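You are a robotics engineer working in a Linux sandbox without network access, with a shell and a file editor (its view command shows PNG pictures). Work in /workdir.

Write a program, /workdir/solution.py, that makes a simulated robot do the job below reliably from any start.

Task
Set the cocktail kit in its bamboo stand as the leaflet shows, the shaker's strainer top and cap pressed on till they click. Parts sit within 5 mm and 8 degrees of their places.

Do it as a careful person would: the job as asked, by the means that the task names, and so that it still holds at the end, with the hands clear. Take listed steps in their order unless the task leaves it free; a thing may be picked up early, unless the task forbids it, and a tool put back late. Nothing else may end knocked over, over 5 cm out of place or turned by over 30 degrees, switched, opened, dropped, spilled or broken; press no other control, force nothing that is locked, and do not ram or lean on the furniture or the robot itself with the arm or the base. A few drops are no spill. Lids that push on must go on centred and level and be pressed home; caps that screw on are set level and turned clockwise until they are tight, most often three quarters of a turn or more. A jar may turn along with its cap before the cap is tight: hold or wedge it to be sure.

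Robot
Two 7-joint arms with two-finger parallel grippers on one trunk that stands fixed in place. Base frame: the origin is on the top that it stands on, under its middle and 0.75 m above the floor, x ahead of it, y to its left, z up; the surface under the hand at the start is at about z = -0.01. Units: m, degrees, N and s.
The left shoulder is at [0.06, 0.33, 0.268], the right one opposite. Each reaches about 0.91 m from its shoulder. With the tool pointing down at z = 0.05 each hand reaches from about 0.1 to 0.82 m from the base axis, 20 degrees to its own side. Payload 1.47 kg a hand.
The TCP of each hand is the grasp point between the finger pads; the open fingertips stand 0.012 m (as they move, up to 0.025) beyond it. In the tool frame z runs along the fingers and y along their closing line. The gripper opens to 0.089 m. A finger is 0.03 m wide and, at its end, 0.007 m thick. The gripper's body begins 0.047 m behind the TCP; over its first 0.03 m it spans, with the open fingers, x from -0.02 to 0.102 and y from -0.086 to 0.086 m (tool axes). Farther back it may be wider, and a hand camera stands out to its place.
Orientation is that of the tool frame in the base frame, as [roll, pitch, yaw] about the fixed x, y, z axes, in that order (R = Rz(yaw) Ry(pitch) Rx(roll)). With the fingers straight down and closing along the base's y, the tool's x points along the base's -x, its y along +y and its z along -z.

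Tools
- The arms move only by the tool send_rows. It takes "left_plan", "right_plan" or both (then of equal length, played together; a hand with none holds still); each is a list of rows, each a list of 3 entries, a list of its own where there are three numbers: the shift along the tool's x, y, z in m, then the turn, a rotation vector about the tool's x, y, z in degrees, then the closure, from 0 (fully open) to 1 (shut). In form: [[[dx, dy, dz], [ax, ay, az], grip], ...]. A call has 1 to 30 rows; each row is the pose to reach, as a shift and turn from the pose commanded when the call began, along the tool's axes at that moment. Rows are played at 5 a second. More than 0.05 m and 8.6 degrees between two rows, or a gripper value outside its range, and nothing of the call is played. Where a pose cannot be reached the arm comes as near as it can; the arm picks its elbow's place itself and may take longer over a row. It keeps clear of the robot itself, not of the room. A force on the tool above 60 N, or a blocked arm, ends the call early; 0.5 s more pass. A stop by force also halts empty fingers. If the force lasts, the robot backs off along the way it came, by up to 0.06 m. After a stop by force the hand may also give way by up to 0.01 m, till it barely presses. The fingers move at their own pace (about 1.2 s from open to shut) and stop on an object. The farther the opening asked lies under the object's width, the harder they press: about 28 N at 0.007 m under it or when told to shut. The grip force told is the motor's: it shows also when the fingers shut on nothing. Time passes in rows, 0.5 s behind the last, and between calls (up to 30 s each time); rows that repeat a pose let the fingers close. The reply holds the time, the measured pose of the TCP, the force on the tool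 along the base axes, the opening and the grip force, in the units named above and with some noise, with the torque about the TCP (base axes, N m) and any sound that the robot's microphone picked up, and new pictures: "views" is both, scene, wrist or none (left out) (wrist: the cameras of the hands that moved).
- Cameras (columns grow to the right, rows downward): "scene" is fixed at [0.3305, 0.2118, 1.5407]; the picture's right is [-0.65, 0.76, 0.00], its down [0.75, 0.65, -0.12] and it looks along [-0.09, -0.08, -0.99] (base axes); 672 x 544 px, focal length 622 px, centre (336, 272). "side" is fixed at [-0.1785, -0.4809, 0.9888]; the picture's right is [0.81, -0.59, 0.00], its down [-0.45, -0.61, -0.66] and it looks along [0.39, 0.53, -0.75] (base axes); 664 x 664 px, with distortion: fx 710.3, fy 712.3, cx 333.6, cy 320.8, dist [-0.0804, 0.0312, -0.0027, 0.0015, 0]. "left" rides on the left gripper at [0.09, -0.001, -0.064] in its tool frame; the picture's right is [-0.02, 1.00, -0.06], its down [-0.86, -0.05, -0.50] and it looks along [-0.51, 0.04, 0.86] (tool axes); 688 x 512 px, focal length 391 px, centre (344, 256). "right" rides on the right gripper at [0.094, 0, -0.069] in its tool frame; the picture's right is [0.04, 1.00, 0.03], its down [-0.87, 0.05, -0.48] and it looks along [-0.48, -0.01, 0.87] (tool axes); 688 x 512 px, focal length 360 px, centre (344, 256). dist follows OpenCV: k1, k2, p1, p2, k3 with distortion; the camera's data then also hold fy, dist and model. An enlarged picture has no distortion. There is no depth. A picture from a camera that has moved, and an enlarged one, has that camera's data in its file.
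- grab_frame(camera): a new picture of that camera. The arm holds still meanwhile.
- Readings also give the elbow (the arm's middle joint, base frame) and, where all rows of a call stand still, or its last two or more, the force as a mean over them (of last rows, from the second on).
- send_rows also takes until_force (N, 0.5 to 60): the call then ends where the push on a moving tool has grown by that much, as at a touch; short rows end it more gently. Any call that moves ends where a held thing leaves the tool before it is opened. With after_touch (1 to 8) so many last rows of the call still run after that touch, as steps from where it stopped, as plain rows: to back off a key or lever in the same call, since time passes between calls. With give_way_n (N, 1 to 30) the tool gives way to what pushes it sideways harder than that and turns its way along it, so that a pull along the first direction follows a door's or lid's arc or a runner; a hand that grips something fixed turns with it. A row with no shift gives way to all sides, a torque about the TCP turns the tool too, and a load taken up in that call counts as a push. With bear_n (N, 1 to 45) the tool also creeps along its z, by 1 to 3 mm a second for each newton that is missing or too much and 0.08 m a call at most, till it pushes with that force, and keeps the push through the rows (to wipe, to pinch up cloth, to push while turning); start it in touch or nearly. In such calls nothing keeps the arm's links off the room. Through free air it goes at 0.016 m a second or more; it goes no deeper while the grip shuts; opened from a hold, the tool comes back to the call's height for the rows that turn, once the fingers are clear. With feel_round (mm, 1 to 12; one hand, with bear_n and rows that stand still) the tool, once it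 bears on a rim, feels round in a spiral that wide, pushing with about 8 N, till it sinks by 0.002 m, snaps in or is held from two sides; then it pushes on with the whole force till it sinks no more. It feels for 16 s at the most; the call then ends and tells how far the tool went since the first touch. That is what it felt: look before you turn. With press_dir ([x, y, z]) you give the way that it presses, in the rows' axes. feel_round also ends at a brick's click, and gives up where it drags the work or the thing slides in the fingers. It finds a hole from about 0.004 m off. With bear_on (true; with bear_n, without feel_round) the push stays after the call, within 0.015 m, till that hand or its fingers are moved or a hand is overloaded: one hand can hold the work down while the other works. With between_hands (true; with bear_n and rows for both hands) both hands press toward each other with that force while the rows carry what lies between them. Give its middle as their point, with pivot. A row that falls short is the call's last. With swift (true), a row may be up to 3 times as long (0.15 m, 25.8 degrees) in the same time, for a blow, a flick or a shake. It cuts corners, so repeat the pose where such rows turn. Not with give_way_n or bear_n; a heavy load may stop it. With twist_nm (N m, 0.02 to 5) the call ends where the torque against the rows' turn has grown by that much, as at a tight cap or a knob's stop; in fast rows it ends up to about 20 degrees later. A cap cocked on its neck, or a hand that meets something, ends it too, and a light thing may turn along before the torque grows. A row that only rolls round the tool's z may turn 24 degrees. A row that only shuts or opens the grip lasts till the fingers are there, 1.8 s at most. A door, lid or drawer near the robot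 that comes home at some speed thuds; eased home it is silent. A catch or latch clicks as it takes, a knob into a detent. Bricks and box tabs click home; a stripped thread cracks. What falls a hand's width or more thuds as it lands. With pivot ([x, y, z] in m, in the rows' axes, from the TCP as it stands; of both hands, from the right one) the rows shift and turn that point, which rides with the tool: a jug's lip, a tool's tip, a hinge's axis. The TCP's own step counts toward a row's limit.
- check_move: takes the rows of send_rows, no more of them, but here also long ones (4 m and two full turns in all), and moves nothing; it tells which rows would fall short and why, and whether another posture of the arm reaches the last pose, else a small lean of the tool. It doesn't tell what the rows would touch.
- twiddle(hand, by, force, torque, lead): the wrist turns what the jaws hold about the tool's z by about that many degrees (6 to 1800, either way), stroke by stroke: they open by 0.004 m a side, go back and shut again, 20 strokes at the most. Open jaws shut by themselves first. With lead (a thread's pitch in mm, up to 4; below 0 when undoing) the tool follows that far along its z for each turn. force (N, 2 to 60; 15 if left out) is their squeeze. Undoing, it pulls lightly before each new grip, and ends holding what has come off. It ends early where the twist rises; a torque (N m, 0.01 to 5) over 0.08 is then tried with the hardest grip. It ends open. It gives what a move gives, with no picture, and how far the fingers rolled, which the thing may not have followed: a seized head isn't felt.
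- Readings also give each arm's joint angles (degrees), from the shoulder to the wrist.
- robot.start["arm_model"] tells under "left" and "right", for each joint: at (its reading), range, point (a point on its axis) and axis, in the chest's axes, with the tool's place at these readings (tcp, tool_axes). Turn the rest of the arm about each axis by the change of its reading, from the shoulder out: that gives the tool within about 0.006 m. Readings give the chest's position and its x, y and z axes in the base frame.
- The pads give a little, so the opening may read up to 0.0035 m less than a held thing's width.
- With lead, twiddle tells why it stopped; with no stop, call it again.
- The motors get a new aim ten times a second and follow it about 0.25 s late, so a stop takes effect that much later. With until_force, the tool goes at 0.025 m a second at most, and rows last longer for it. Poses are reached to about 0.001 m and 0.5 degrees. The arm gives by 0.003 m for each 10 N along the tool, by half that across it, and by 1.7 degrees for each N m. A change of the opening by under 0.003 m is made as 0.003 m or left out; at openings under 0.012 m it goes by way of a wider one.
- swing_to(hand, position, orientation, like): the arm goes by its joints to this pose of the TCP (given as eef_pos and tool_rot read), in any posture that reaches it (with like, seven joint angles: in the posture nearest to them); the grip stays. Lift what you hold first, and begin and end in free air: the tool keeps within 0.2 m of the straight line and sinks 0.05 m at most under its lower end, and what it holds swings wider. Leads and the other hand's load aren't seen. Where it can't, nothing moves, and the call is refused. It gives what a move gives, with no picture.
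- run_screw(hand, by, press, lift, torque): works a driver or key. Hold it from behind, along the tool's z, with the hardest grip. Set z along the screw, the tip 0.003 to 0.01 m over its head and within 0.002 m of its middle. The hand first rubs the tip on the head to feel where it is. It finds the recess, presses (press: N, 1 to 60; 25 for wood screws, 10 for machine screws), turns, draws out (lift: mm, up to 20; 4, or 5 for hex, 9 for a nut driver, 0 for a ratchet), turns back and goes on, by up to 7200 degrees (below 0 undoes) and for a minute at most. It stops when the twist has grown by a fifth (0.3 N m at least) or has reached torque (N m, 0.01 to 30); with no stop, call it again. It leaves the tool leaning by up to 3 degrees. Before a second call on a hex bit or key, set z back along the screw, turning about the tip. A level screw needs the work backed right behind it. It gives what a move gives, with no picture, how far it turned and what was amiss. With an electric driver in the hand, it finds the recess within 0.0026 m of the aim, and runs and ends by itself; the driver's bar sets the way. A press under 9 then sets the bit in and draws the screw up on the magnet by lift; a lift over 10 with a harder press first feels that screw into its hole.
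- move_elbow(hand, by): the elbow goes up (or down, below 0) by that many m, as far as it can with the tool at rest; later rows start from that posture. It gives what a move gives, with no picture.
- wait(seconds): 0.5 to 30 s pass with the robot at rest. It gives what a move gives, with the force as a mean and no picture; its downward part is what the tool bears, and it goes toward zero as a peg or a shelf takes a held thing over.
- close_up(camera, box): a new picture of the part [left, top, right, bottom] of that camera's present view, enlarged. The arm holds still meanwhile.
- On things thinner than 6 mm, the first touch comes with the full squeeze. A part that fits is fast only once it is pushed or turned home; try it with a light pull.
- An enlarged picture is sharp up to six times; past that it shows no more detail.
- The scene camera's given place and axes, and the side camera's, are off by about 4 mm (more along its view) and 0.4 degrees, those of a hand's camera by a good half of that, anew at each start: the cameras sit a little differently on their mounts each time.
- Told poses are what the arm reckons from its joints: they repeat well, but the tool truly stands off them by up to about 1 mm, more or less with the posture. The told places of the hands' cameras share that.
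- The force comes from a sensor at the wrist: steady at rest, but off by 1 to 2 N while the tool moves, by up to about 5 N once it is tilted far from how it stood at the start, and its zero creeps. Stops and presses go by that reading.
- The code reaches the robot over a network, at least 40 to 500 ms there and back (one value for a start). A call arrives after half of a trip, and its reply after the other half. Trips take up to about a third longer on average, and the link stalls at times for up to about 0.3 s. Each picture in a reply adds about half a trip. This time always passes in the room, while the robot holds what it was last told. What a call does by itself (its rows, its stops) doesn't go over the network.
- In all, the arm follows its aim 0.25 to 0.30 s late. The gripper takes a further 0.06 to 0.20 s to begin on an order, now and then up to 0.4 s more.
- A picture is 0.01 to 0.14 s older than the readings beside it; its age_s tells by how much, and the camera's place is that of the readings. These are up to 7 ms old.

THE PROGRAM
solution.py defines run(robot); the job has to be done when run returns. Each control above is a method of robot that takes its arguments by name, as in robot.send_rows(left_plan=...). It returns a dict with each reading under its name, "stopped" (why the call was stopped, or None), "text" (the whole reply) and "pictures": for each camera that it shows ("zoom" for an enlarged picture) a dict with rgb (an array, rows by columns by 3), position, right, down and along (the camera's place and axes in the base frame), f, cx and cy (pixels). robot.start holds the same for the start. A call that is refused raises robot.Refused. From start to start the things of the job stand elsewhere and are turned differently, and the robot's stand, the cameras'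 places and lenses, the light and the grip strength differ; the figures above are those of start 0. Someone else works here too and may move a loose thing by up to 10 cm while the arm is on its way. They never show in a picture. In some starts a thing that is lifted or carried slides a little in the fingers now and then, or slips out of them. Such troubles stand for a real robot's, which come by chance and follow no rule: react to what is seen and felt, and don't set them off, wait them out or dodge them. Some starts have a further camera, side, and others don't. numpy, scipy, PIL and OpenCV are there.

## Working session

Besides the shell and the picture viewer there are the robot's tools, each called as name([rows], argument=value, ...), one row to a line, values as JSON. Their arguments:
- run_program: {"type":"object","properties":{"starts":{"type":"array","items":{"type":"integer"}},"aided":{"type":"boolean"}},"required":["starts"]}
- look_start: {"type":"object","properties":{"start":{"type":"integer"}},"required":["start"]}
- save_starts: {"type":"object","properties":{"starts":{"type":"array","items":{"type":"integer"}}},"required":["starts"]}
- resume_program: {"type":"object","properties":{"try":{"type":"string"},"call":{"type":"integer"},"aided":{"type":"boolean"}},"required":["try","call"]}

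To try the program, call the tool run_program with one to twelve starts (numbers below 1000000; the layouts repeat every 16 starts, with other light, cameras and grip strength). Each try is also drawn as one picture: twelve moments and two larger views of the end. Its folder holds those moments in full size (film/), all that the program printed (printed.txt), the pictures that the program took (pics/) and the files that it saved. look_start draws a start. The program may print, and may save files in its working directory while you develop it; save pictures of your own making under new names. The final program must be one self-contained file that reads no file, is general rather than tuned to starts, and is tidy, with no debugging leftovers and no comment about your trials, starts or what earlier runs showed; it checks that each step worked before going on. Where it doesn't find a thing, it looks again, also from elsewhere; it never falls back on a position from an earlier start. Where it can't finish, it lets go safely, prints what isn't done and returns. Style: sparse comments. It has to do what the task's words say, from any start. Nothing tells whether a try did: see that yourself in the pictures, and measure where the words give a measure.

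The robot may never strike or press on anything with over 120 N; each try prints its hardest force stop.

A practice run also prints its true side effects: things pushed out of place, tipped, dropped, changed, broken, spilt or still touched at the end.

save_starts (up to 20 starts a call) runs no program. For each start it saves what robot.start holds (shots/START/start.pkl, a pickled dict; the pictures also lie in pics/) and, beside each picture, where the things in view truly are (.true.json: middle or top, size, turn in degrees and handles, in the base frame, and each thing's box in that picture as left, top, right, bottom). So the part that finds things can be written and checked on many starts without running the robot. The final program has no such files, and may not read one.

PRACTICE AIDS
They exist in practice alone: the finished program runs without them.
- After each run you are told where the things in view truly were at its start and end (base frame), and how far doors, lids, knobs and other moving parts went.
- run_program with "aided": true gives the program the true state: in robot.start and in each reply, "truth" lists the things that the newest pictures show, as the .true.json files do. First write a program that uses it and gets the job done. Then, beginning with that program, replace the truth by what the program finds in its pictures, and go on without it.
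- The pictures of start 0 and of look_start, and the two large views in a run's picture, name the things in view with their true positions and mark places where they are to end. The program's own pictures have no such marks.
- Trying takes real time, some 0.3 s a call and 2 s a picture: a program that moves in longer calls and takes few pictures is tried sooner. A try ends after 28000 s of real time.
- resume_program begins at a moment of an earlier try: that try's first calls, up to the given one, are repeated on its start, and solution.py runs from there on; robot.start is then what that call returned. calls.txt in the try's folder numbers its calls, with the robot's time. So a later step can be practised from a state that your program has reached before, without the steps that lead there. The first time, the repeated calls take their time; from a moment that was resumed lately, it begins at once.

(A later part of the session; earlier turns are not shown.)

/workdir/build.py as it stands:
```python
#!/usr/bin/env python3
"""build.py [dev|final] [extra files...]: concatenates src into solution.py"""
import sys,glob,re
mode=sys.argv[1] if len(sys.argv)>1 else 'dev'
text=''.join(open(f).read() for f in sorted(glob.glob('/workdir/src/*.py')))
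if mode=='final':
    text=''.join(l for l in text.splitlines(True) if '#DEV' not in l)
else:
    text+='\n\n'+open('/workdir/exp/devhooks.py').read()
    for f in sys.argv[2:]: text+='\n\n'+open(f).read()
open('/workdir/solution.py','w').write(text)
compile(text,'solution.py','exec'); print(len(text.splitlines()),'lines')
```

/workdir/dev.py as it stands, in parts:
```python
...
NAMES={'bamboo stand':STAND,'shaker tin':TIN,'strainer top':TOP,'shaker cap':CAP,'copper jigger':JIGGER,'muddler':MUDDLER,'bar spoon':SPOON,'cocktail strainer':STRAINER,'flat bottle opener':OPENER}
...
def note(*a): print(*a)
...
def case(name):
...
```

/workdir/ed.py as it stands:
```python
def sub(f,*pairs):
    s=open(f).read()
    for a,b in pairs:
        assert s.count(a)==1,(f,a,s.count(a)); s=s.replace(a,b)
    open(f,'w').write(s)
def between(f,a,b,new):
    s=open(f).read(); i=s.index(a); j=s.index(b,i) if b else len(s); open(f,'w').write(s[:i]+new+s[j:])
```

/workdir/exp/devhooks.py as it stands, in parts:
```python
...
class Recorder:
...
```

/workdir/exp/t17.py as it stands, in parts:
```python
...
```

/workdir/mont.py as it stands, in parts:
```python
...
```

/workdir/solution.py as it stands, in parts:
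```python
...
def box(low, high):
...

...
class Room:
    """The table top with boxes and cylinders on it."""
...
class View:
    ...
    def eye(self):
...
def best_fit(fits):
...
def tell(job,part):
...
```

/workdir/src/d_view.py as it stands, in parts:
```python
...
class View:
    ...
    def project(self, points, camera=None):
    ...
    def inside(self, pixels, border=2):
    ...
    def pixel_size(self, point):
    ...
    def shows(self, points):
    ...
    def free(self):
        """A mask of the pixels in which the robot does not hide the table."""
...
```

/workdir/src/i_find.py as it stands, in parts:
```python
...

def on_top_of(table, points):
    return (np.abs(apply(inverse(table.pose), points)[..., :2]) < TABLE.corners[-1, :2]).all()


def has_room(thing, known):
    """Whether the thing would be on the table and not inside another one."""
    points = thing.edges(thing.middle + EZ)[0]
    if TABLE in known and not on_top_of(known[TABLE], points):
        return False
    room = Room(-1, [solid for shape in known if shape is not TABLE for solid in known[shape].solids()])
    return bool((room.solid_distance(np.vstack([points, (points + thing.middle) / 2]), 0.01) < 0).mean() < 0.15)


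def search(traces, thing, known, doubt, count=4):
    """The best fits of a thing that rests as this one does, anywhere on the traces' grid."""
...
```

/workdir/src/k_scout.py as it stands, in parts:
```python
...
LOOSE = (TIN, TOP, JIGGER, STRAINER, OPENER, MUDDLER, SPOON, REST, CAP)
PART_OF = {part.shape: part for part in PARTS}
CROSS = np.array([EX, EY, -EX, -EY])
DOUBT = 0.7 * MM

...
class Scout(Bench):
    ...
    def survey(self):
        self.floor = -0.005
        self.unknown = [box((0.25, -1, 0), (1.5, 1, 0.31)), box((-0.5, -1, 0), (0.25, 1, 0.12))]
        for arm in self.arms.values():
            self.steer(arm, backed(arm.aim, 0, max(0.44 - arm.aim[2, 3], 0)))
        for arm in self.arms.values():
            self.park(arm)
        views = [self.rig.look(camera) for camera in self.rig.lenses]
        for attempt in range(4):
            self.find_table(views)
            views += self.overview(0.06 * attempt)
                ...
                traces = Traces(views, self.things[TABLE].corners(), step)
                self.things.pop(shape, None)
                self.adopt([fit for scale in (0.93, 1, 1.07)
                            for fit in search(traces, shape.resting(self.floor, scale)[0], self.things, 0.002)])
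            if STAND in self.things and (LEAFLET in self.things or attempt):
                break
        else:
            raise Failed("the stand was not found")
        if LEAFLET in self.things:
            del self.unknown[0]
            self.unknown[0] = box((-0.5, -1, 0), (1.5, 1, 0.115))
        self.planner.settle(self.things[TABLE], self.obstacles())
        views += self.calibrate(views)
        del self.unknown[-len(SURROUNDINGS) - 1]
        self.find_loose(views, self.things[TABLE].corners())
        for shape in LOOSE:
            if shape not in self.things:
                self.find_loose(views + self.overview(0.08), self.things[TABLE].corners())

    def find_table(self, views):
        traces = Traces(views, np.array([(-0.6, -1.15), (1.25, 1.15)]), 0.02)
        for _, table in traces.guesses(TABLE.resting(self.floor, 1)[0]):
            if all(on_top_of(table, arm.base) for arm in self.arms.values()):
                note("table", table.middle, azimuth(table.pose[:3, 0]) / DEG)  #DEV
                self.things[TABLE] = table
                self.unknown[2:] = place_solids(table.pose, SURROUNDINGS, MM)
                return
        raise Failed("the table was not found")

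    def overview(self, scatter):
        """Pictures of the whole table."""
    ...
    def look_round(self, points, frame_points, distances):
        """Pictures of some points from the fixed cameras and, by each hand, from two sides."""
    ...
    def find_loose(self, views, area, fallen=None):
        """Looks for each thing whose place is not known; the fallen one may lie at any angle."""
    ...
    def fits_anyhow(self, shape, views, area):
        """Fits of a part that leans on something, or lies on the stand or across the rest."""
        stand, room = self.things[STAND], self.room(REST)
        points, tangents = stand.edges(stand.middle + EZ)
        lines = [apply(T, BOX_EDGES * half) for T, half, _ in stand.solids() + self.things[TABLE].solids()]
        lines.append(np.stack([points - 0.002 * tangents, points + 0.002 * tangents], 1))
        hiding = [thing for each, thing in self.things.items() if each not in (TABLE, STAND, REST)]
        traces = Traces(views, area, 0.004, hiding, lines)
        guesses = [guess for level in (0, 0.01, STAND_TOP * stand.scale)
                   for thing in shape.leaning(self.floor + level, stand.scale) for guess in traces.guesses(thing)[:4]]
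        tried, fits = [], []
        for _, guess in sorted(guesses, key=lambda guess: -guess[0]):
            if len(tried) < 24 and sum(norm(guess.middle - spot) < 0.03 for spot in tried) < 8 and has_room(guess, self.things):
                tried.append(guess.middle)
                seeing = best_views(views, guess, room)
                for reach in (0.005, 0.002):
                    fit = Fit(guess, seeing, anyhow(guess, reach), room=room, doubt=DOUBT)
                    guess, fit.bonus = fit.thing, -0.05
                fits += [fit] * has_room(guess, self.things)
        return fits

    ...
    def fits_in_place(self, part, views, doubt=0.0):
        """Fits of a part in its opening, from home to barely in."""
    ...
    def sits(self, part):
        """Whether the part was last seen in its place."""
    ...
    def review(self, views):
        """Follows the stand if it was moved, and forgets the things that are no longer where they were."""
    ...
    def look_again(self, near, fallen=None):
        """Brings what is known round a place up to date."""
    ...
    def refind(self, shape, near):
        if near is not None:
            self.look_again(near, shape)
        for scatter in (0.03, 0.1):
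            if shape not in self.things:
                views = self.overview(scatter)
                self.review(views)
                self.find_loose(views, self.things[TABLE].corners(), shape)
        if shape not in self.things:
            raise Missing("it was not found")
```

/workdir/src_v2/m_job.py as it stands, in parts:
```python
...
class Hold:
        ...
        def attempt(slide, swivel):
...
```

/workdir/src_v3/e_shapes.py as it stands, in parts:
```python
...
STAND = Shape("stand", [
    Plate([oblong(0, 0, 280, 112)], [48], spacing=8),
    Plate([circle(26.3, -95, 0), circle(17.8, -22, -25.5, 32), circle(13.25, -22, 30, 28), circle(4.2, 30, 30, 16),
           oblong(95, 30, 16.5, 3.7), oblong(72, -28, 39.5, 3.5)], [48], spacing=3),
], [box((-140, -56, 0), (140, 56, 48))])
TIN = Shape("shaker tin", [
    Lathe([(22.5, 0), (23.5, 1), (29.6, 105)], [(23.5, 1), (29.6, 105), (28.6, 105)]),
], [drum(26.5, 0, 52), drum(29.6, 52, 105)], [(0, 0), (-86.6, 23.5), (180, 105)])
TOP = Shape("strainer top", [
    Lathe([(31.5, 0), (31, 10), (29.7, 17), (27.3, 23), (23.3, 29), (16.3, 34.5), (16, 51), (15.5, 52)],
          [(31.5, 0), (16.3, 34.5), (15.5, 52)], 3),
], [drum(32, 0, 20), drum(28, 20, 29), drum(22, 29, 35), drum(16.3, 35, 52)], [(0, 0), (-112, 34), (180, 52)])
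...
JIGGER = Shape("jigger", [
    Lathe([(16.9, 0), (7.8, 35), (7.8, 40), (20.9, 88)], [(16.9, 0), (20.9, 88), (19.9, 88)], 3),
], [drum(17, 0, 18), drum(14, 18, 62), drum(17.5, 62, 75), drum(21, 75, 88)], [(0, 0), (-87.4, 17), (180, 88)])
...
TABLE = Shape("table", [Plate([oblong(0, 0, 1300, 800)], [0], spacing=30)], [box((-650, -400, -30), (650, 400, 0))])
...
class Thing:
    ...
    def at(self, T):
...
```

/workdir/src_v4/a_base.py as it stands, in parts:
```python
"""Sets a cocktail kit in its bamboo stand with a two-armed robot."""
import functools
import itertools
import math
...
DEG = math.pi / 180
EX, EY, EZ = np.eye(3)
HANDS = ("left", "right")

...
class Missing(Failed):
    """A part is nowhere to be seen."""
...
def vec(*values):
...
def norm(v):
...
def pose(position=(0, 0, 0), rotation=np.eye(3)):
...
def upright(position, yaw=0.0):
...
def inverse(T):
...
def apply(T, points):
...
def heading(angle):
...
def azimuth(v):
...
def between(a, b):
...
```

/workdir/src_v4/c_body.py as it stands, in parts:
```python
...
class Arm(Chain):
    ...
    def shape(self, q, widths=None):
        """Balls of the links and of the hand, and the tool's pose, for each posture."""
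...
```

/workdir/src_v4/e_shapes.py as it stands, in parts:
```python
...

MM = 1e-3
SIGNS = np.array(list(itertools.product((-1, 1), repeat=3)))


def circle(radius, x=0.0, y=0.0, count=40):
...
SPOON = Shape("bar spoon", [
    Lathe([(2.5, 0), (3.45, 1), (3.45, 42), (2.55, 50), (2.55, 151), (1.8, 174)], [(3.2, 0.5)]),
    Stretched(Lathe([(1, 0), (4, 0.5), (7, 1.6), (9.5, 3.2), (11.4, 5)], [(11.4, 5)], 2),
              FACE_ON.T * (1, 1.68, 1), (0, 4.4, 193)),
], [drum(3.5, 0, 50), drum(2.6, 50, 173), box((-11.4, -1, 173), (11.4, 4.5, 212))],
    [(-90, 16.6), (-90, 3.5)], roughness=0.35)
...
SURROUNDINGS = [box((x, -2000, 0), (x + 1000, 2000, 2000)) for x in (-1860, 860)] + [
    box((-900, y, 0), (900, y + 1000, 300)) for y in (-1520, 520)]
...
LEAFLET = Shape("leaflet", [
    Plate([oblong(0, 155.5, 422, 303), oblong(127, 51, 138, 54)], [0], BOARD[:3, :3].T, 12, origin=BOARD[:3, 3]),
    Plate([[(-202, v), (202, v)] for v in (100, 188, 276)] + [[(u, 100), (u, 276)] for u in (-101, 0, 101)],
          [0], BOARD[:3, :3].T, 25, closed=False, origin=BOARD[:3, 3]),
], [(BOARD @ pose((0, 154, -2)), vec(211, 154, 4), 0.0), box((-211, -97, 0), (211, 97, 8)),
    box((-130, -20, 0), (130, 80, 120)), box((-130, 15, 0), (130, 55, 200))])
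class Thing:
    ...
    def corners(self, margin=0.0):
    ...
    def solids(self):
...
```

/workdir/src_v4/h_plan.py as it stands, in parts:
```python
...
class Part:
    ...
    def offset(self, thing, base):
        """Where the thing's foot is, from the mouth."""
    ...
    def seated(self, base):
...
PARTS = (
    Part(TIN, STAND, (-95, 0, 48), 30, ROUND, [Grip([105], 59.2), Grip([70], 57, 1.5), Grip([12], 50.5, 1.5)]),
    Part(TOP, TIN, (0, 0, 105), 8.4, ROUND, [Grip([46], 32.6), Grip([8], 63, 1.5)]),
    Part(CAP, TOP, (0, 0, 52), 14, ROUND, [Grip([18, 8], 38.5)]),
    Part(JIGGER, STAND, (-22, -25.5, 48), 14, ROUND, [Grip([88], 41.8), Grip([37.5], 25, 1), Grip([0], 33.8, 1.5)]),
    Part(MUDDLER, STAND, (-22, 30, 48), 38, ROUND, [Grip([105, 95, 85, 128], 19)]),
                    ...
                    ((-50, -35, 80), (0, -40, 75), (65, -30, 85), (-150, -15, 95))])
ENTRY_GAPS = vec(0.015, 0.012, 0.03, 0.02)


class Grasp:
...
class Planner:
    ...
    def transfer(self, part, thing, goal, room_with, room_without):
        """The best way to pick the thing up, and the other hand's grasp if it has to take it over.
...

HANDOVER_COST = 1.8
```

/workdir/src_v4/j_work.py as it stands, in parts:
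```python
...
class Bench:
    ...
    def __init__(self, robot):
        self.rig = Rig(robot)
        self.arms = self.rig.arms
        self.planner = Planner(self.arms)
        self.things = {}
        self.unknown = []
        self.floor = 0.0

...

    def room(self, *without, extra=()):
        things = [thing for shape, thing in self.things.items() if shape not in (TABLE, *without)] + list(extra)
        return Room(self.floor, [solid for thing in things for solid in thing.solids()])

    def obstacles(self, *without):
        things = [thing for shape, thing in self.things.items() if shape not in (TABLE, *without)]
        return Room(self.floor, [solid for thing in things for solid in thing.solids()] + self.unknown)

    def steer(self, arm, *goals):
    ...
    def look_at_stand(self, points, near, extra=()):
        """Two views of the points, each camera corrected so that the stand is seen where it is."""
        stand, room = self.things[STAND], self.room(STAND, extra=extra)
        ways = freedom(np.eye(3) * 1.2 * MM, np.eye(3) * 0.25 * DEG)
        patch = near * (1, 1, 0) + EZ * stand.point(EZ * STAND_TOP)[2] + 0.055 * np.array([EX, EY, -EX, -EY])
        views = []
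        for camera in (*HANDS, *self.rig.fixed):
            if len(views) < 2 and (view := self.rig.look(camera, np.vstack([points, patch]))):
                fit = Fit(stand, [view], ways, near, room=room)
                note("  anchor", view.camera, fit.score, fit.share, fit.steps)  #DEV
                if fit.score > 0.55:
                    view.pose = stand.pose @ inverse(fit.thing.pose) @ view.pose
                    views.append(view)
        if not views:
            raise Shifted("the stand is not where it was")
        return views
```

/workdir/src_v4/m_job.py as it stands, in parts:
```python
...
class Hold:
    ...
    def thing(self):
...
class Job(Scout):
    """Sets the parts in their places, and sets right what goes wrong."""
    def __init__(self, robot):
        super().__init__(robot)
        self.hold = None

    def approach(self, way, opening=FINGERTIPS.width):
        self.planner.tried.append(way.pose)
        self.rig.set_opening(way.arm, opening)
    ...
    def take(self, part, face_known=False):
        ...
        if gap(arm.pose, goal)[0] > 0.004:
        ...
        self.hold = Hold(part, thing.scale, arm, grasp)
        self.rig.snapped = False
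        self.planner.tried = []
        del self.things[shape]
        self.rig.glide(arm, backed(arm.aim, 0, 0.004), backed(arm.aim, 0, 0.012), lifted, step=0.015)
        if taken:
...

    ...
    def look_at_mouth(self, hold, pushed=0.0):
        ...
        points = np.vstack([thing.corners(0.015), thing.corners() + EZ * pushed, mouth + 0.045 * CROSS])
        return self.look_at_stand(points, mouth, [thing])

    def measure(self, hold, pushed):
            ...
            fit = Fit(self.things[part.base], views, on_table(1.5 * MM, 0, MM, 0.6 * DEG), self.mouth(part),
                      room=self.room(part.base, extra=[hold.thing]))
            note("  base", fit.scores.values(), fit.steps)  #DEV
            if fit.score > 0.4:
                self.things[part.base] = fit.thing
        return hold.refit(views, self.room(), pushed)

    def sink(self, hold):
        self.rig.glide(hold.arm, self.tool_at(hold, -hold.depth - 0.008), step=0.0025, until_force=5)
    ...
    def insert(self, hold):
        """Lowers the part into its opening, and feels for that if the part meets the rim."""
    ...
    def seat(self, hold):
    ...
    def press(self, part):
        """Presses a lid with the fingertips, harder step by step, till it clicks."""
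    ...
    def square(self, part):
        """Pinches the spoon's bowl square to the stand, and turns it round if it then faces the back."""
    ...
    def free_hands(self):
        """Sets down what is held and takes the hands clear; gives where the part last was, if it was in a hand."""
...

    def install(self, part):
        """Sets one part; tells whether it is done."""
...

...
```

```bash
cd /workdir && cat > /tmp/e13.py <<'E'
import sys; sys.path.insert(0,'/workdir')
from ed import *
sub('src/k_scout.py',
('''            if len(tried) < 24 and sum(norm(guess.middle - spot) < 0.03 for spot in tried) < 8 and has_room(guess, self.things):
''','''            nearby = sum(norm(guess.middle - spot) < 0.03 for spot in tried)
            if len(tried) < 24 and nearby < 8 and has_room(guess, self.things):
'''),
('''                    guess, fit.bonus = fit.thing, -0.05
                fits += [fit] * has_room(guess, self.things)
''','''                    guess = fit.thing
                if has_room(guess, self.things):
                    fit.trust -= 0.04
                    fits.append(fit)
'''))
E
python3 /tmp/e13.py
cat > exp/e8.py <<'E'
# emulates a moved stand by shifting the belief
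_take=Job.take; _done=set()
def take(self,part,face_known=False):
    _take(self,part,face_known)
    if part.shape in _WHEN and part not in _done:
        _done.add(part); st=self.things[STAND]; settled=[p.shape for p in PARTS if self.sits(p)]
        d=heading(_rng.uniform(0,6.28))*_rng.uniform(0.01,0.09); a=_rng.uniform(-12,12)*DEG
        new=upright(st.pose[:3,3]+d,azimuth(st.pose[:3,0])+a); M=new@inverse(st.pose)
        note('SHIFT',d*1e3,a/DEG)
        for s in [STAND]+settled: self.things[s]=self.things[s].at(M@self.things[s].pose)
Job.take=take
_run=run
def run(robot):
    global _rng,_WHEN
    _rng=np.random.default_rng(int(abs(robot.start['left_eef_pos'][0]*1e4)+robot.start['pictures']['scene']['rgb'].sum()%1000))
    _WHEN=(TIN,TOP,JIGGER)
    try: _run(Recorder(robot))
    except Exception: note(traceback.format_exc()); raise
E
python3 build.py dev exp/e8.py
```

```text
2429 lines
```

run_program(starts=[208,209], aided=true)

```text
start 208: the program ran to its end; ended at 943 s after 521 calls; force stops 0; side effects: none; picture: runs/019_start208/film.png
truly, at the start (base frame, m): bamboo stand middle [0.273, 0.075, 0.014], turned -85.0 degrees; shaker tin middle [0.45, -0.045, 0.042], turned 96.0 degrees; copper jigger middle [0.144, 0.208, 0.033], turned 58.0 degrees; muddler middle [0.297, -0.181, 0.013], turned -81.0 degrees; bar spoon middle [0.314, -0.229, 0.006], turned -81.0 degrees; cocktail strainer middle [0.316, -0.298, 0.01], turned -86.0 degrees; flat bottle opener middle [0.347, -0.391, 0.005], turned -63.0 degrees; strainer top middle [0.263, 0.396, 0.016], turned 72.0 degrees; shaker cap middle [0.418, 0.231, 0.002], turned 168.0 degrees; tool rest middle [0.324, -0.28, 0.001], turned -81.0 degrees; leaflet middle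 [0.555, 0.395, 0.127], turned -83.0 degrees
truly, at the end (base frame, m): bamboo stand middle [0.273, 0.075, 0.014], turned -85.0 degrees; shaker tin middle [0.264, 0.169, 0.059], turned 151.0 degrees; copper jigger middle [0.247, 0.094, 0.067], turned 108.0 degrees; muddler middle [0.3, 0.099, 0.088], turned 81.0 degrees; bar spoon middle [0.302, 0.047, 0.104], turned -85.0 degrees; cocktail strainer middle [0.304, -0.016, 0.078], turned -85.0 degrees; flat bottle opener middle [0.252, 0.001, 0.083], turned 96.0 degrees; strainer top middle [0.264, 0.169, 0.129], turned 130.0 degrees; shaker cap middle [0.264, 0.169, 0.152], turned -142.0 degrees
The shaker tin: it is not where it was.
The bottle opener: it slipped out of the fingers.
The bottle opener: there was no room to grip it.
The kit is set.

start 209: the program ran to its end; ended at 724 s after 454 calls; force stops 0; side effects: none; picture: runs/019_start209/film.png
truly, at the start (base frame, m): bamboo stand middle [0.453, 0.006, 0.017], turned 160.0 degrees; shaker tin middle [0.29, 0.135, 0.046], turned 104.0 degrees; copper jigger middle [0.29, 0.41, 0.038], turned 129.0 degrees; muddler middle [0.307, -0.161, 0.017], turned -96.0 degrees; bar spoon middle [0.314, -0.217, 0.01], turned -96.0 degrees; cocktail strainer middle [0.304, -0.289, 0.014], turned -96.0 degrees; flat bottle opener middle [0.293, -0.376, 0.009], turned -87.0 degrees; strainer top middle [0.136, 0.062, 0.02], turned 36.0 degrees; shaker cap middle [0.298, 0.231, 0.005], turned 42.0 degrees; tool rest middle [0.307, -0.269, 0.005], turned -96.0 degrees; leaflet middle [0.568, 0.448, 0.127], turned -96.0 degrees
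truly, at the end (base frame, m): bamboo stand middle [0.453, 0.006, 0.017], turned 160.0 degrees; shaker tin middle [0.545, -0.029, 0.065], turned 59.0 degrees; copper jigger middle [0.483, 0.022, 0.072], turned -162.0 degrees; muddler middle [0.464, -0.031, 0.095], turned -117.0 degrees; bar spoon middle [0.415, -0.009, 0.11], turned 160.0 degrees; cocktail strainer middle [0.355, 0.016, 0.084], turned 159.0 degrees; flat bottle opener middle [0.394, 0.058, 0.09], turned 159.0 degrees; strainer top middle [0.545, -0.029, 0.136], turned -121.0 degrees; shaker cap middle [0.545, -0.029, 0.16], turned -142.0 degrees
The kit is set.
```

```bash
cd /workdir; for r in 208 209; do grep -E "SHIFT|TROUBLE|lost|found \['stand|take|!" runs/019_start$r/notes.txt | cut -c1-170; done; cat sumr.sh
```

```text
[28 39] found ['stand 0.72/0.69+0.00 [275.  75.  12.] [0. 1.]', 'stand 0.72/0.69+0.00 [275.  76.  13.] [0. 1.]']
[48 71] take shaker tin right h104 w58.4 a0+ pad(0,17) None
[54 97] TROUBLE shaker tin it is not where it was
[76 132] take shaker tin right h104 w58.4 a0+ pad(0,17) None
[85 160] SHIFT [-45.58  51.48   0.  ] 1.72
[116 210] lost stand 0.109
[116 210] found ['stand 0.89/0.86+0.00 [273.  74.  13.] [0. 1.]']
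[128 237]     ! send_rows stopped in row 12 (right hand): the force on the tool changed by as much as was asked; the commanded pose now  
[135 244] take strainer top right h45 w32.2 a15- pad(0,7) None
[144 263] SHIFT [21.24 63.69  0.  ] 6.382
[173 302] lost stand 0.1169
[173 302] found ['stand 0.78/0.75+0.00 [273.  74.  13.] [0. 1.]']
[184 324]     ! send_rows stopped in row 4 (right hand): the force on the tool changed by as much as was asked; the commanded pose now l 
[197 343]     ! send_rows  heard: snap
[198 345] take shaker cap right h18 w38.0 a15+ pad(0,13) None
[218 384]     ! send_rows stopped in row 6 (right hand): the force on the tool changed by as much as was asked; the commanded pose now l 
[232 406]     ! send_rows stopped in row 2 (right hand): the held thing left the tool; the commanded pose is now the measured one 
[235 411]     ! send_rows stopped in row 3 (right hand): the held thing left the tool; the commanded pose is now the measured one heard: snap
[237 414] take jigger right h87 w41.2 a0+ pad(0,18) None
[247 433] SHIFT [25.77 -1.92  0.  ] -1.484
[275 475] lost stand 0.2423
[275 475] found ['stand 0.78/0.75+0.00 [273.  74.  13.] [0. 1.]']
[287 502]     ! send_rows stopped in row 6 (right hand): the force on the tool changed by as much as was asked; the commanded pose now l 
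[294 508] take muddler right h104 w18.7 a45+ pad(-3,13) None
[316 552]     ! send_rows stopped in row 15 (right hand): the force on the tool changed by as much as was asked; the commanded pose now  
[323 559] take bar spoon right h124 w5.1 a45+ pad(-7,9) None
[345 602]     ! send_rows stopped in row 15 (right hand): the force on the tool changed by as much as was asked; the commanded pose now  
[365 631] take cocktail strainer right h68 w14.8 a45+ pad(-9,7) None
[387 674]     ! send_rows stopped in row 15 (right hand): the force on the tool changed by as much as was asked; the commanded pose now  
[394 681] take bottle opener right h146 w37.5 a30+ pad(-4,12) None
[411 714]     ! swing_to stopped (right hand): the held thing left the tool; the commanded pose is now the measured one heard: thud
[411 714] TROUBLE bottle opener it slipped out of the fingers
[436 774]     ! send_rows stopped in row 7 (right hand): the force on the tool changed by as much as was asked; the commanded pose now l 
[438 779] TROUBLE bottle opener there was no room to grip it
[459 814] take bottle opener left h99 w37.5 a90+ pad(0,0) h148 w2.5 a0+ pad(0,18)
[497 909]     ! send_rows stopped in row 15 (right hand): the force on the tool changed by as much as was asked; the commanded pose now  
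[28 34] found ['stand 0.67/0.64+0.00 [449.   6.  17.] [0. 1.]', 'stand 0.66/0.63+0.00 [449.   6.  17.] [0. 1.]']
[47 59] take shaker tin right h107 w60.2 a0+ pad(0,17) None
[56 90] SHIFT [-6.24 63.32  0.  ] 6.654
[84 124] lost stand 0.1223
[84 124] found ['stand 0.84/0.81+0.00 [454.   6.  17.] [0. 1.]']
[96 148]     ! send_rows stopped in row 13 (right hand): the force on the tool changed by as much as was asked; the commanded pose now  
[103 154] take strainer top right h47 w33.1 a0+ pad(0,9) None
[113 172] SHIFT [-6.87 14.66  0.  ] -9.546
[142 211] lost stand 0.2283
[142 211] found ['stand 0.77/0.74+0.00 [454.   6.  17.] [0. 1.]']
[153 232]     ! send_rows stopped in row 4 (right hand): the force on the tool changed by as much as was asked; the commanded pose now l 
[167 251]     ! send_rows  heard: snap
[168 253] take shaker cap right h18 w39.1 a0+ pad(0,16) None
[188 287]     ! send_rows stopped in row 6 (right hand): the force on the tool changed by as much as was asked; the commanded pose now l 
[204 307]     ! send_rows  heard: snap
[205 309] take jigger left h89 w42.5 a15+ pad(0,18) None
[213 322] SHIFT [-42.05 -50.12   0.  ] 7.406
[244 371] lost stand 0.1076
[244 371] found ['stand 0.83/0.80+0.00 [454.   6.  17.] [0. 1.]']
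[258 398]     ! send_rows stopped in row 6 (left hand): the force on the tool changed by as much as was asked; the commanded pose now li 
[265 403] take muddler right h107 w19.3 a45+ pad(-2,14) None
[289 445]     ! send_rows stopped in row 16 (right hand): the force on the tool changed by as much as was asked; the commanded pose now  
[296 450] take bar spoon right h120 w5.3 a30+ pad(-9,6) None
[320 500]     ! send_rows stopped in row 16 (right hand): the force on the tool changed by as much as was asked; the commanded pose now  
[342 528] take cocktail strainer right h65 w15.2 a60+ pad(-6,8) h126 w12.7 a0+ pad(0,-8)
[380 600]     ! send_rows stopped in row 11 (left hand): the force on the tool changed by as much as was asked; the commanded pose now l 
[381 617]     ! send_rows  the left tool went since the first touch: [-0.0004, 0.0026, -0.0014]
[393 632]     ! send_rows stopped in row 11 (left hand): the force on the tool changed by as much as was asked; the commanded pose now l 
[394 640]     ! send_rows stopped in row 3 (left hand): it sank and bears again, or is held from two sides; the commanded pose is now th the left tool went since the firs
[396 642]     ! send_rows stopped in row 3 (left hand): the force on the tool changed by as much as was asked; the commanded pose now li 
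[403 647] take bottle opener right h81 w38.6 a30+ pad(-7,9) None
[425 687]     ! send_rows stopped in row 13 (right hand): the force on the tool changed by as much as was asked; the commanded pose now  
[426 694]     ! send_rows stopped in row 3 (right hand): it sank and bears again, or is held from two sides; the commanded pose is now t the right tool went since the fir
[428 696]     ! send_rows stopped in row 3 (right hand): the force on the tool changed by as much as was asked; the commanded pose now l 
#!/bin/bash
# brief digest of runs: sumr.sh 015
for d in runs/$1_*; do echo "== $d"; grep -E "TROUBLE|blocked|felt|handover|lost|Traceback|Error|thud" $d/notes.txt | cut -c1-170; echo "refused $(grep -c refused $d/notes.txt)"; awk '/in hand/{s=$0; gsub(/[][]/," ",s); n=split(s,a," "); if (a[n]>3.5|| a[n-1]^2+a[n-2]^2+a[n-3]^2>9) print}' $d/notes.txt; done
```

View /workdir/runs/019_start208/film.png

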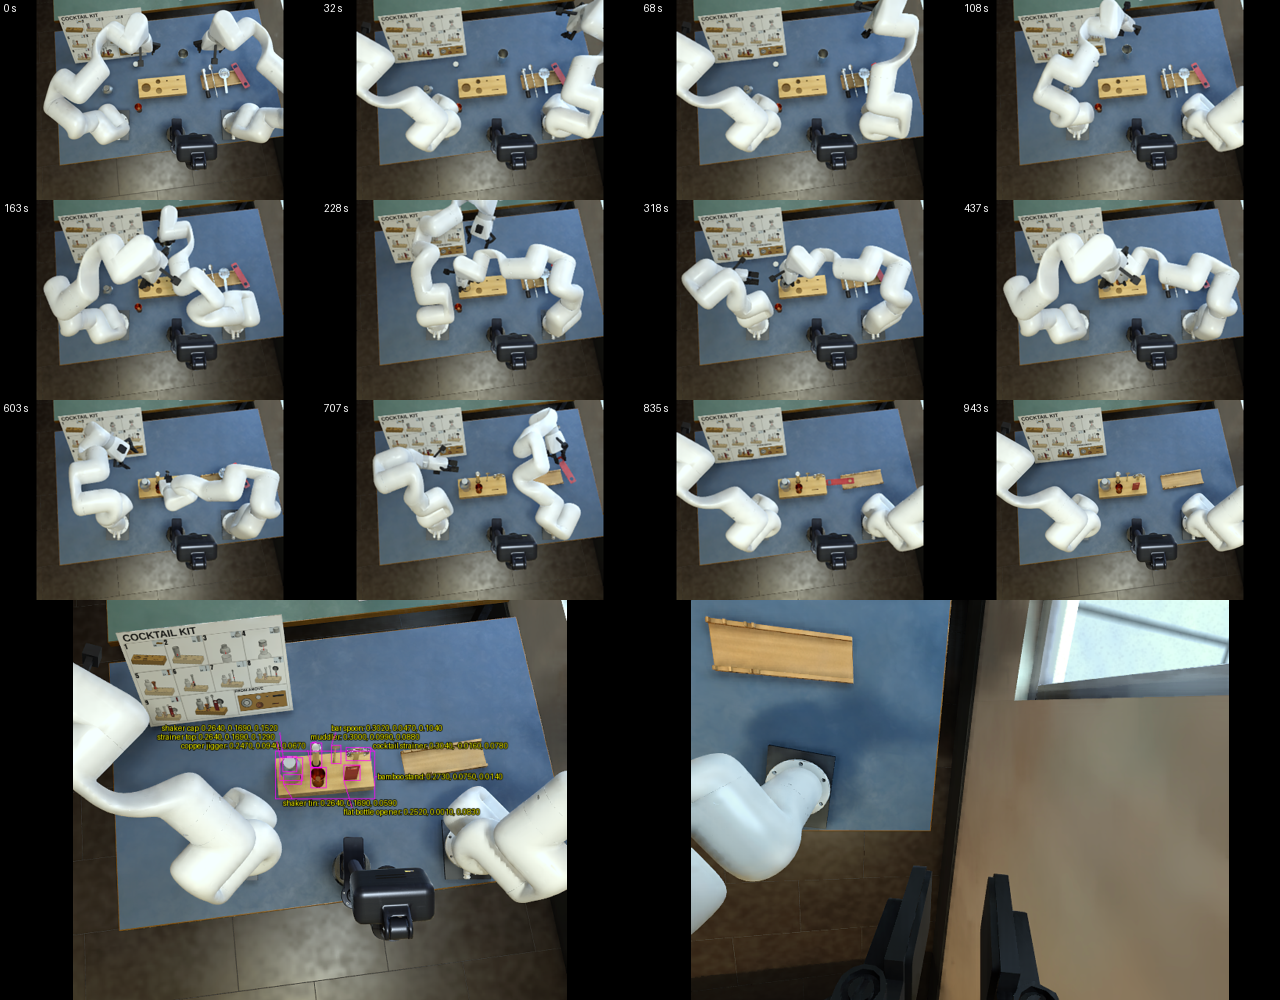

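```bash
cd /workdir && python3 - <<'E'
import glob,re,numpy as np,collections
D=collections.defaultdict(list)
for f in glob.glob('runs/01[5-9]_*/notes.txt'):
    part=None
    for l in open(f):
        m=re.search(r'\] take (\w+ ?\w*) (left|right)',l)
        if m: part=m.group(1)
        m=re.search(r'\]\s+(base|check|in hand) \[([^\]]*)\]',l)
        if m and m.group(2).strip(): D[m.group(1),part].append(np.mean([float(x) for x in m.group(2).split()]))
        m=re.search(r'before grasp \w+ ([\d.]+) ([\d.]+)',l)
        if m and float(m.group(2))>.25: D['grasp',part].append(float(m.group(1)))
        m=re.search(r'anchor (\w+) ([\d.]+)',l)
        if m: D['anchor',m.group(1)].append(float(m.group(2)))
        m=re.search(r'inspect ([a-z ]+) ([\d.]+)',l)
        if m: D['inspect',m.group(1)].append(float(m.group(2)))
for k in sorted(D,key=str): 
    v=np.sort(D[k]); print(k,len(v),v[:6].round(2),np.median(v).round(2))
E
python3 -m pyflakes --version; python3 -m vulture --version; python3 -m pycodestyle --version
```

```text
('anchor', 'left') 768 [0. 0. 0. 0. 0. 0.] 0.87
('anchor', 'right') 774 [0. 0. 0. 0. 0. 0.] 0.87
('anchor', 'scene') 122 [0. 0. 0. 0. 0. 0.] 0.79
('anchor', 'side') 25 [0.   0.06 0.06 0.06 0.06 0.11] 0.77
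('base', 'shaker cap') 46 [0.67 0.69 0.7  0.7  0.72 0.73] 0.77
('base', 'strainer top') 44 [0.64 0.65 0.66 0.66 0.67 0.67] 0.72
('check', 'bar spoon') 39 [0.54 0.56 0.57 0.6  0.6  0.61] 0.72
('check', 'bottle opener') 22 [0.66 0.68 0.69 0.7  0.71 0.75] 0.81
('check', 'cocktail strainer') 22 [0.65 0.68 0.69 0.7  0.72 0.73] 0.79
('check', 'jigger') 20 [0.68 0.69 0.69 0.72 0.73 0.73] 0.74
('check', 'muddler') 22 [0.67 0.67 0.67 0.68 0.68 0.68] 0.72
('check', 'shaker cap') 22 [0.64 0.66 0.7  0.7  0.71 0.71] 0.74
('check', 'shaker tin') 22 [0.72 0.73 0.73 0.74 0.74 0.74] 0.77
('check', 'strainer top') 22 [0.64 0.66 0.66 0.68 0.7  0.71] 0.74
('grasp', 'bar spoon') 80 [0.51 0.54 0.54 0.55 0.57 0.58] 0.7
('grasp', 'bottle opener') 57 [0.23 0.77 0.81 0.82 0.82 0.84] 0.89
('grasp', 'cocktail strainer') 64 [0.75 0.81 0.81 0.83 0.83 0.83] 0.89
('grasp', 'jigger') 50 [0.65 0.66 0.66 0.69 0.69 0.69] 0.79
('grasp', 'muddler') 56 [0.66 0.69 0.69 0.7  0.71 0.71] 0.77
('grasp', 'shaker cap') 64 [0.55 0.56 0.57 0.64 0.65 0.67] 0.75
('grasp', 'shaker tin') 64 [0.02 0.04 0.06 0.07 0.07 0.67] 0.79
('grasp', 'strainer top') 63 [0.02 0.06 0.2  0.64 0.64 0.67] 0.78
('in hand', 'bar spoon') 79 [0.51 0.52 0.55 0.55 0.55 0.56] 0.7
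('in hand', 'bottle opener') 92 [0.54 0.65 0.66 0.66 0.66 0.66] 0.79
('in hand', 'cocktail strainer') 89 [0.24 0.36 0.57 0.58 0.58 0.6 ] 0.76
('in hand', 'jigger') 63 [0.63 0.68 0.69 0.69 0.7  0.7 ] 0.76
('in hand', 'muddler') 66 [0.64 0.65 0.67 0.68 0.68 0.68] 0.76
('in hand', 'shaker cap') 71 [0.61 0.65 0.65 0.66 0.66 0.66] 0.74
('in hand', 'shaker tin') 67 [0.61 0.65 0.65 0.66 0.66 0.66] 0.72
('in hand', 'strainer top') 66 [0.6  0.62 0.63 0.65 0.66 0.66] 0.76
('inspect', 'bar spoon') 24 [0.76 0.77 0.78 0.78 0.79 0.8 ] 0.81
('inspect', 'bottle opener') 26 [0.78 0.79 0.8  0.81 0.81 0.81] 0.85
('inspect', 'cocktail strainer') 26 [0.71 0.73 0.73 0.75 0.75 0.76] 0.78
('inspect', 'jigger') 22 [0.81 0.83 0.84 0.84 0.84 0.84] 0.87
('inspect', 'muddler') 26 [0.75 0.76 0.81 0.81 0.81 0.82] 0.83
('inspect', 'shaker cap') 26 [0.82 0.83 0.83 0.83 0.84 0.84] 0.86
('inspect', 'shaker tin') 26 [0.55 0.62 0.65 0.69 0.7  0.72] 0.76
('inspect', 'strainer top') 26 [0.73 0.73 0.77 0.78 0.78 0.79] 0.82
python3.13: No module named pyflakes
python3.13: No module named vulture
python3.13: No module named pycodestyle
```

```bash
cd /workdir && cat > exp/t19.py <<'E'
from dev import *
import dev
dev.note=lambda *a:None
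ims=[]
for f in sys.argv[1:]:
    job,views,d=case(f)
    sh=[s for s in LOOSE if s.name==d['fallen']][0]; t=d['truth'][[a for a in NAMES if NAMES[a] is sh][0]]; c=np.array(t['centre'])
    print(f,c,t['tilt'],t['yaw'],apply(inverse(job.things[TABLE].pose),c))
    for v in views:
        p=v.project(c); 
        if v.inside(p):
            print('  ',v.camera,p.round(),v.shows(c[None]),v.free[int(p[1]),int(p[0])],round(v.pixel_size(c)*1e3,2))
            im=np.pad(v.rgb,((80,80),(80,80),(0,0)))[int(p[1]):int(p[1])+160,int(p[0]):int(p[0])+160]; ims.append(cv2.resize(im,None,fx=2,fy=2))
cv2.imwrite('v/a.png',np.hstack(ims[:5])[:,:,::-1])
E
./py exp/t19.py runs/017_start203/case_{413,435,457,877,899}.pkl
```

```text
runs/017_start203/case_413.pkl [-0.026  0.086  0.015] 87 -108.0 [-0.1294 -0.3556  0.0201]
   left [370. 222.] [ True] 1 0.88
   left [313. 332.] [ True] 1 0.68
   right [274. 279.] [ True] 1 0.79
   right [358. 230.] [ True] 1 0.85
   scene [350. 271.] [False] 0 0.69
   side [328. 290.] [ True] 1 0.63
runs/017_start203/case_435.pkl [-0.026  0.086  0.015] 87 -108.0 [-0.1294 -0.3556  0.0201]
   right [164.  35.] [ True] 1 1.17
   scene [170. 425.] [False] 0 1.6
   side [327. 318.] [ True] 1 2.56
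runs/017_start203/case_457.pkl [-0.026  0.086  0.015] 87 -108.0 [-0.1294 -0.3556  0.0201]
   left [595. 309.] [ True] 1 1.56
   scene [170. 425.] [False] 0 1.6
   side [327. 318.] [ True] 1 2.56
runs/017_start203/case_877.pkl [-0.026  0.086  0.015] 87 -108.0 [-0.1294 -0.3556  0.0201]
   left [527. 243.] [ True] 1 1.49
   scene [170. 425.] [False] 0 1.6
   side [327. 318.] [ True] 1 2.56
runs/017_start203/case_899.pkl [-0.026  0.086  0.015] 87 -108.0 [-0.1294 -0.3556  0.0201]
   left [613. 418.] [ True] 1 1.59
   left [427.  19.] [False] 0 1.38
   right [250.  16.] [ True] 1 1.13
   scene [170. 425.] [False] 0 1.6
   side [327. 318.] [ True] 1 2.56
```

View /workdir/v/a.png

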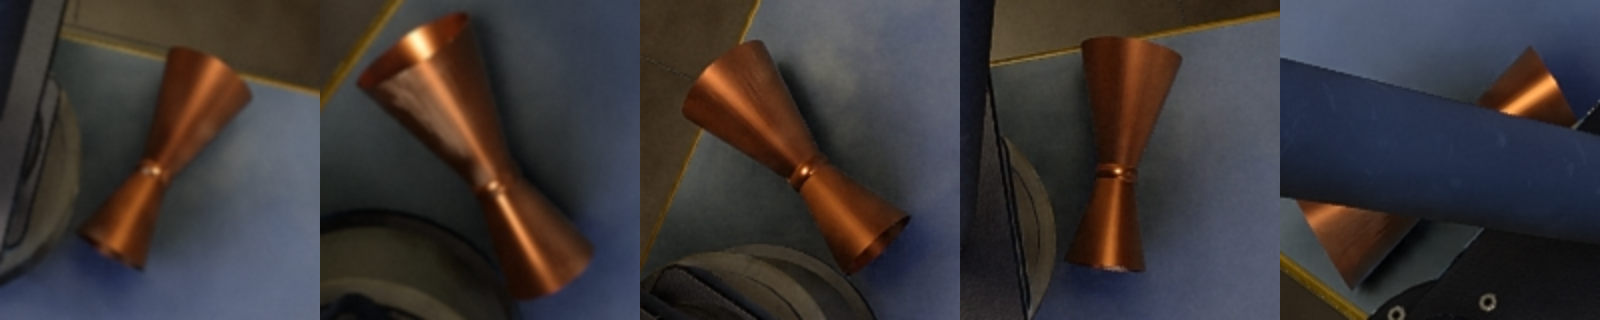

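```bash
cd /workdir && cat > /tmp/e14.py <<'E'
import sys; sys.path.insert(0,'/workdir')
from ed import *
sub('src/i_find.py',
('''def on_top_of(table, points):
    return (np.abs(apply(inverse(table.pose), points)[..., :2]) < TABLE.corners[-1, :2]).all()
''','''def on_top_of(table, points, overhang=0.0):
    return (np.abs(apply(inverse(table.pose), points)[..., :2]) < TABLE.corners[-1, :2] + overhang).all()
'''),
("def has_room(thing, known):","def has_room(thing, known, overhang=0.0):"),
("on_top_of(known[TABLE], points):","on_top_of(known[TABLE], points, overhang):"))
sub('src/k_scout.py',
("nearby < 8 and has_room(guess, self.things):","nearby < 8 and has_room(guess, self.things, 0.4 * shape.length):"),
("                if has_room(guess, self.things):","                if has_room(guess, self.things, 0.4 * shape.length) and on_top_of(self.things[TABLE], guess.middle):"),
('''        if near is not None:
            self.look_again(near, shape)
        for scatter in (0.03, 0.1):
''','''        for scatter in (0.03, 0.1):
            if shape not in self.things and near is not None:
                self.look_again(near, shape)
'''))
E
python3 /tmp/e14.py
cat > exp/t20.py <<'E'
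from dev import *
import dev
dev.note=lambda *a:None
for f in sys.argv[1:]:
    job,views,d=case(f)
    sh=[s for s in LOOSE if s.name==d['fallen']][0]; t=d['truth'][[a for a in NAMES if NAMES[a] is sh][0]]; c=np.array(t['centre'])
    job.find_loose(views,d['area'],sh)
    print(f,c,job.things[sh].middle if sh in job.things else None)
    if sh in job.things:
        part=PART_OF[sh]; t0=time.time()
        way,taken=job.planner.transfer(part,job.things[sh],part.seated(job.things[part.base]),job.obstacles(),job.obstacles(sh))
        print(way and (way.arm.hand,way.cost,way.grasp.point),taken,time.time()-t0)
E
./py exp/t20.py runs/017_start203/case_{413,435,457,877,899}.pkl & (timeout 500 ./py exp/t17.py 0 2 '01[78]*' spoon); wait
```

```text
200 649 spoon 0.70 0.48 18s | 201 428 spoon 0.65 0.48 20s | 201 479 spoon 0.68 0.47 19s | runs/017_start203/case_413.pkl [-0.026  0.086  0.015] [-0.0259  0.0857  0.016 ]
None None 3.9290366172790527
runs/017_start203/case_435.pkl [-0.026  0.086  0.015] [-0.0269  0.0868  0.0157]
None None 3.853914737701416
runs/017_start203/case_457.pkl [-0.026  0.086  0.015] None
runs/017_start203/case_877.pkl [-0.026  0.086  0.015] [-0.0268  0.0861  0.0152]
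None None 3.6301496028900146
runs/017_start203/case_899.pkl [-0.026  0.086  0.015] None
201 517 spoon 0.67 0.45 20s | 201 555 spoon 0.66 0.47 20s | 201 749 spoon 0.67 0.51 20s | 202 438 spoon 0.64 0.36 20s | 202 505 spoon 0.73 0.50 18s | 202 612 spoon 0.64 0.43 18s | 203 597 spoon 0.62 0.43 19s | 204 351 spoon 0.72 0.42 18s | 205 290 spoon 0.67 0.40 19s | 205 334 spoon 0.57 0.39 51s | 205 621 spoon 0.58 0.46 53s | 205 672 spoon 0.65 0.48 20s | 
```

```bash
cd /workdir && cat > /tmp/e15.py <<'E'
import sys; sys.path.insert(0,'/workdir')
from ed import *
sub('src/h_plan.py',
("\n\nHANDOVER_COST = 1.8\n",""),
("ENTRY_GAPS = vec(0.015, 0.012, 0.03, 0.02)\n","ENTRY_GAPS = vec(0.015, 0.012, 0.03, 0.02)\nHANDOVER_COST = 1.8\n"))
sub('src/j_work.py',
("        self.unknown = []\n","        self.unexplored, self.surroundings = [], []\n"),
('''    def room(self, *without, extra=()):
        things = [thing for shape, thing in self.things.items() if shape not in (TABLE, *without)] + list(extra)
        return Room(self.floor, [solid for thing in things for solid in thing.solids()])

    def obstacles(self, *without):
        things = [thing for shape, thing in self.things.items() if shape not in (TABLE, *without)]
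        return Room(self.floor, [solid for thing in things for solid in thing.solids()] + self.unknown)
''','''    def room(self, *without, extra=()):
        things = [thing for shape, thing in self.things.items() if shape not in (TABLE, *without)]
        return Room(self.floor, [solid for thing in things for solid in thing.solids()] + list(extra))

    def obstacles(self, *without):
        return self.room(*without, extra=self.unexplored + self.surroundings)
'''),
("0.055 * np.array([EX, EY, -EX, -EY])","0.055 * CROSS"))
sub('src/a_base.py',("EX, EY, EZ = np.eye(3)\n","MM = 1e-3\nEX, EY, EZ = np.eye(3)\nCROSS = np.array([EX, EY, -EX, -EY])\n"))
sub('src/e_shapes.py',("MM = 1e-3\n",""))
sub('src/k_scout.py',
("CROSS = np.array([EX, EY, -EX, -EY])\n",""),
("        self.unknown = [box((0.25","        self.unexplored = [box((0.25"),
('''        if LEAFLET in self.things:
            del self.unknown[0]
            self.unknown[0] = box((-0.5, -1, 0), (1.5, 1, 0.115))
''','''        self.unexplored = [box((-0.5, -1, 0), (1.5, 1, 0.115))]
'''),
("        del self.unknown[-len(SURROUNDINGS) - 1]\n",""),
('''                self.find_loose(views + self.overview(0.08), self.things[TABLE].corners())
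''','''                self.find_loose(views + self.overview(0.08), self.things[TABLE].corners())
        self.unexplored = []
'''),
("self.unknown[2:] = ","self.surroundings = "))
sub('src/m_job.py',
("        self.hold = None\n\n    def approach","        self.hold = None\n        self.done, self.clicked = set(), set()\n\n    def approach"),
("        self.rig.snapped = False\n","        self.rig.snapped = False\n        self.clicked.discard(part)\n"),
("mouth, [thing])","mouth, thing.solids())"),
("extra=[hold.thing]))","extra=hold.thing.solids()))"),
('''                self.things[part.base] = fit.thing
''','''                self.things[part.base] = fit.thing
            elif fit.share > 0.4 and fit.score < 0.3:
                raise Missing(f"the {part.base.name} is not in its place")
'''))
between('src/m_job.py','    def install(self, part):',None,'''    def attempt(self, part, near):
        if part.shape not in self.things:
            self.refind(part.shape, near)
        if part.base not in self.things:
            raise Missing(f"the {part.base.name} is not in its place")
        if not self.sits(part):
            self.take(part)
            self.seat(self.hold)
        self.hold = None
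        if part.base is not STAND and part not in self.clicked:
            if not self.rig.snapped:
                self.press(part)
            self.clicked.add(part)
        if part.shape is SPOON:
            self.square(part)
        self.done.add(part)

    def install(self, part):
        """Sets one part; after a mishap it finds the part anew and starts over."""
        near = None
        for _ in range(9):
            try:
                return self.attempt(part, near)
            except Failed as trouble:
                note("TROUBLE", part.name, trouble)  #DEV
                print(f"The {part.name}: {trouble}.")
                near = self.free_hands()
                if part.shape in self.things:
                    near = self.things.pop(part.shape).middle
                if isinstance(trouble, Missing):
                    break

    def inspect(self):
        """Takes a last look, and strikes off the parts that it finds out of their places."""
        stand = self.things[STAND]
        points = np.vstack([stand.corners(), stand.corners() + 0.18 * EZ])
        views = self.look_round(stand.middle + 0.05 * CROSS + 0.12 * EZ, points, (0.38,))
        self.review(views)
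        for part in filter(self.sits, PARTS):
            fit = best_fit(self.fits_in_place(part, views, DOUBT))
            note("inspect", part.name, fit.score, fit.share, part.offset(fit.thing, self.things[part.base]) * 1e3, tell(self, part))  #DEV
            if fit.share > 0.3 and fit.score < 0.4:
                del self.things[part.shape]
        self.done = set(filter(self.sits, self.done))

    def undone(self):
        return [part for part in PARTS if part not in self.done]

    def work(self):
        self.survey()
        for _ in range(2):
            for part in self.undone():
                if PART_OF.get(part.base) not in self.undone():
                    self.install(part)
            self.inspect()
            if not self.undone():
                break


def run(robot):
    job = Job(robot)
    try:
        job.work()
    except Exception as trouble:
        note(traceback.format_exc())  #DEV
        print(f"Stopped: {trouble}.")
        with contextlib.suppress(Failed):
            job.free_hands()
    names = ", ".join(part.name for part in job.undone())
    print(f"Not done: {names}." if names else "The kit is set.")
''')
sub('src/a_base.py',("import functools\n","import contextlib\nimport functools\n"))
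E
python3 /tmp/e15.py; python3 build.py final; awk 'length>120{print FILENAME":"FNR": "$0}' src/*.py | grep -v '#DEV'; python3 - <<'E'
import ast,re,collections
s=open('/workdir/solution.py').read(); t=ast.parse(s)
names=collections.Counter(re.findall(r'\w+',s))
for n in ast.walk(t):
    if isinstance(n,(ast.FunctionDef,ast.ClassDef)) and names[n.name]==1: print('unused def',n.name)
    if isinstance(n,ast.FunctionDef):
        loads={x.id for x in ast.walk(n) if isinstance(x,ast.Name) and isinstance(x.ctx,ast.Load)}
        for v in {x.id for x in ast.walk(n) if isinstance(x,ast.Name) and isinstance(x.ctx,ast.Store)}|{a.arg for a in n.args.args+n.args.kwonlyargs}:
            if v not in loads and v not in('_','self'): print('unused var',n.name,v)
la={x.attr for x in ast.walk(t) if isinstance(x,ast.Attribute) and isinstance(x.ctx,ast.Load)}
print({x.attr for x in ast.walk(t) if isinstance(x,ast.Attribute) and isinstance(x.ctx,ast.Store)}-la)
for n in t.body:
    if isinstance(n,ast.Assign):
        for x in ast.walk(n.targets[0]):
            if isinstance(x,ast.Name) and names[x.id]==1: print('unused const',x.id)
E
```

```text
2334 lines
src/d_view.py:83:         own, before, behind = (ndimage.map_coordinates(power, (pixels + k * across).T[::-1], order=1) for k in (0, -1, 1))
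src/f_fit.py:90:             found = [(view, Edges(self.thing, view, reach + MM + 2 * doubt, room, doubt)) for view in views if view is not None]
src/h_plan.py:289:                 if cost + HANDOVER_COST < best and self.handover(pick.arm, pick.grasp, place.grasp, thing, room_without):
src/i_find.py:62:                     total[max(-i, 0):rows - i, max(-j, 0):columns - j] += sheet[b, max(i, 0):rows + i, max(j, 0):columns + j]
src/k_scout.py:150:                 T = upright(muddler.middle * (1, 1, 0) + along * slide + EZ * self.floor, azimuth(along) + sign * 90 * DEG)
src/k_scout.py:153:                 fits.append(Fit(guess, best_views(views, guess, self.room()), ways, muddler.middle, 8, self.room(), DOUBT))
unused var transfer hand
unused var level sheet
{'strength', 'normals', 'noise', 'offsets'}
```

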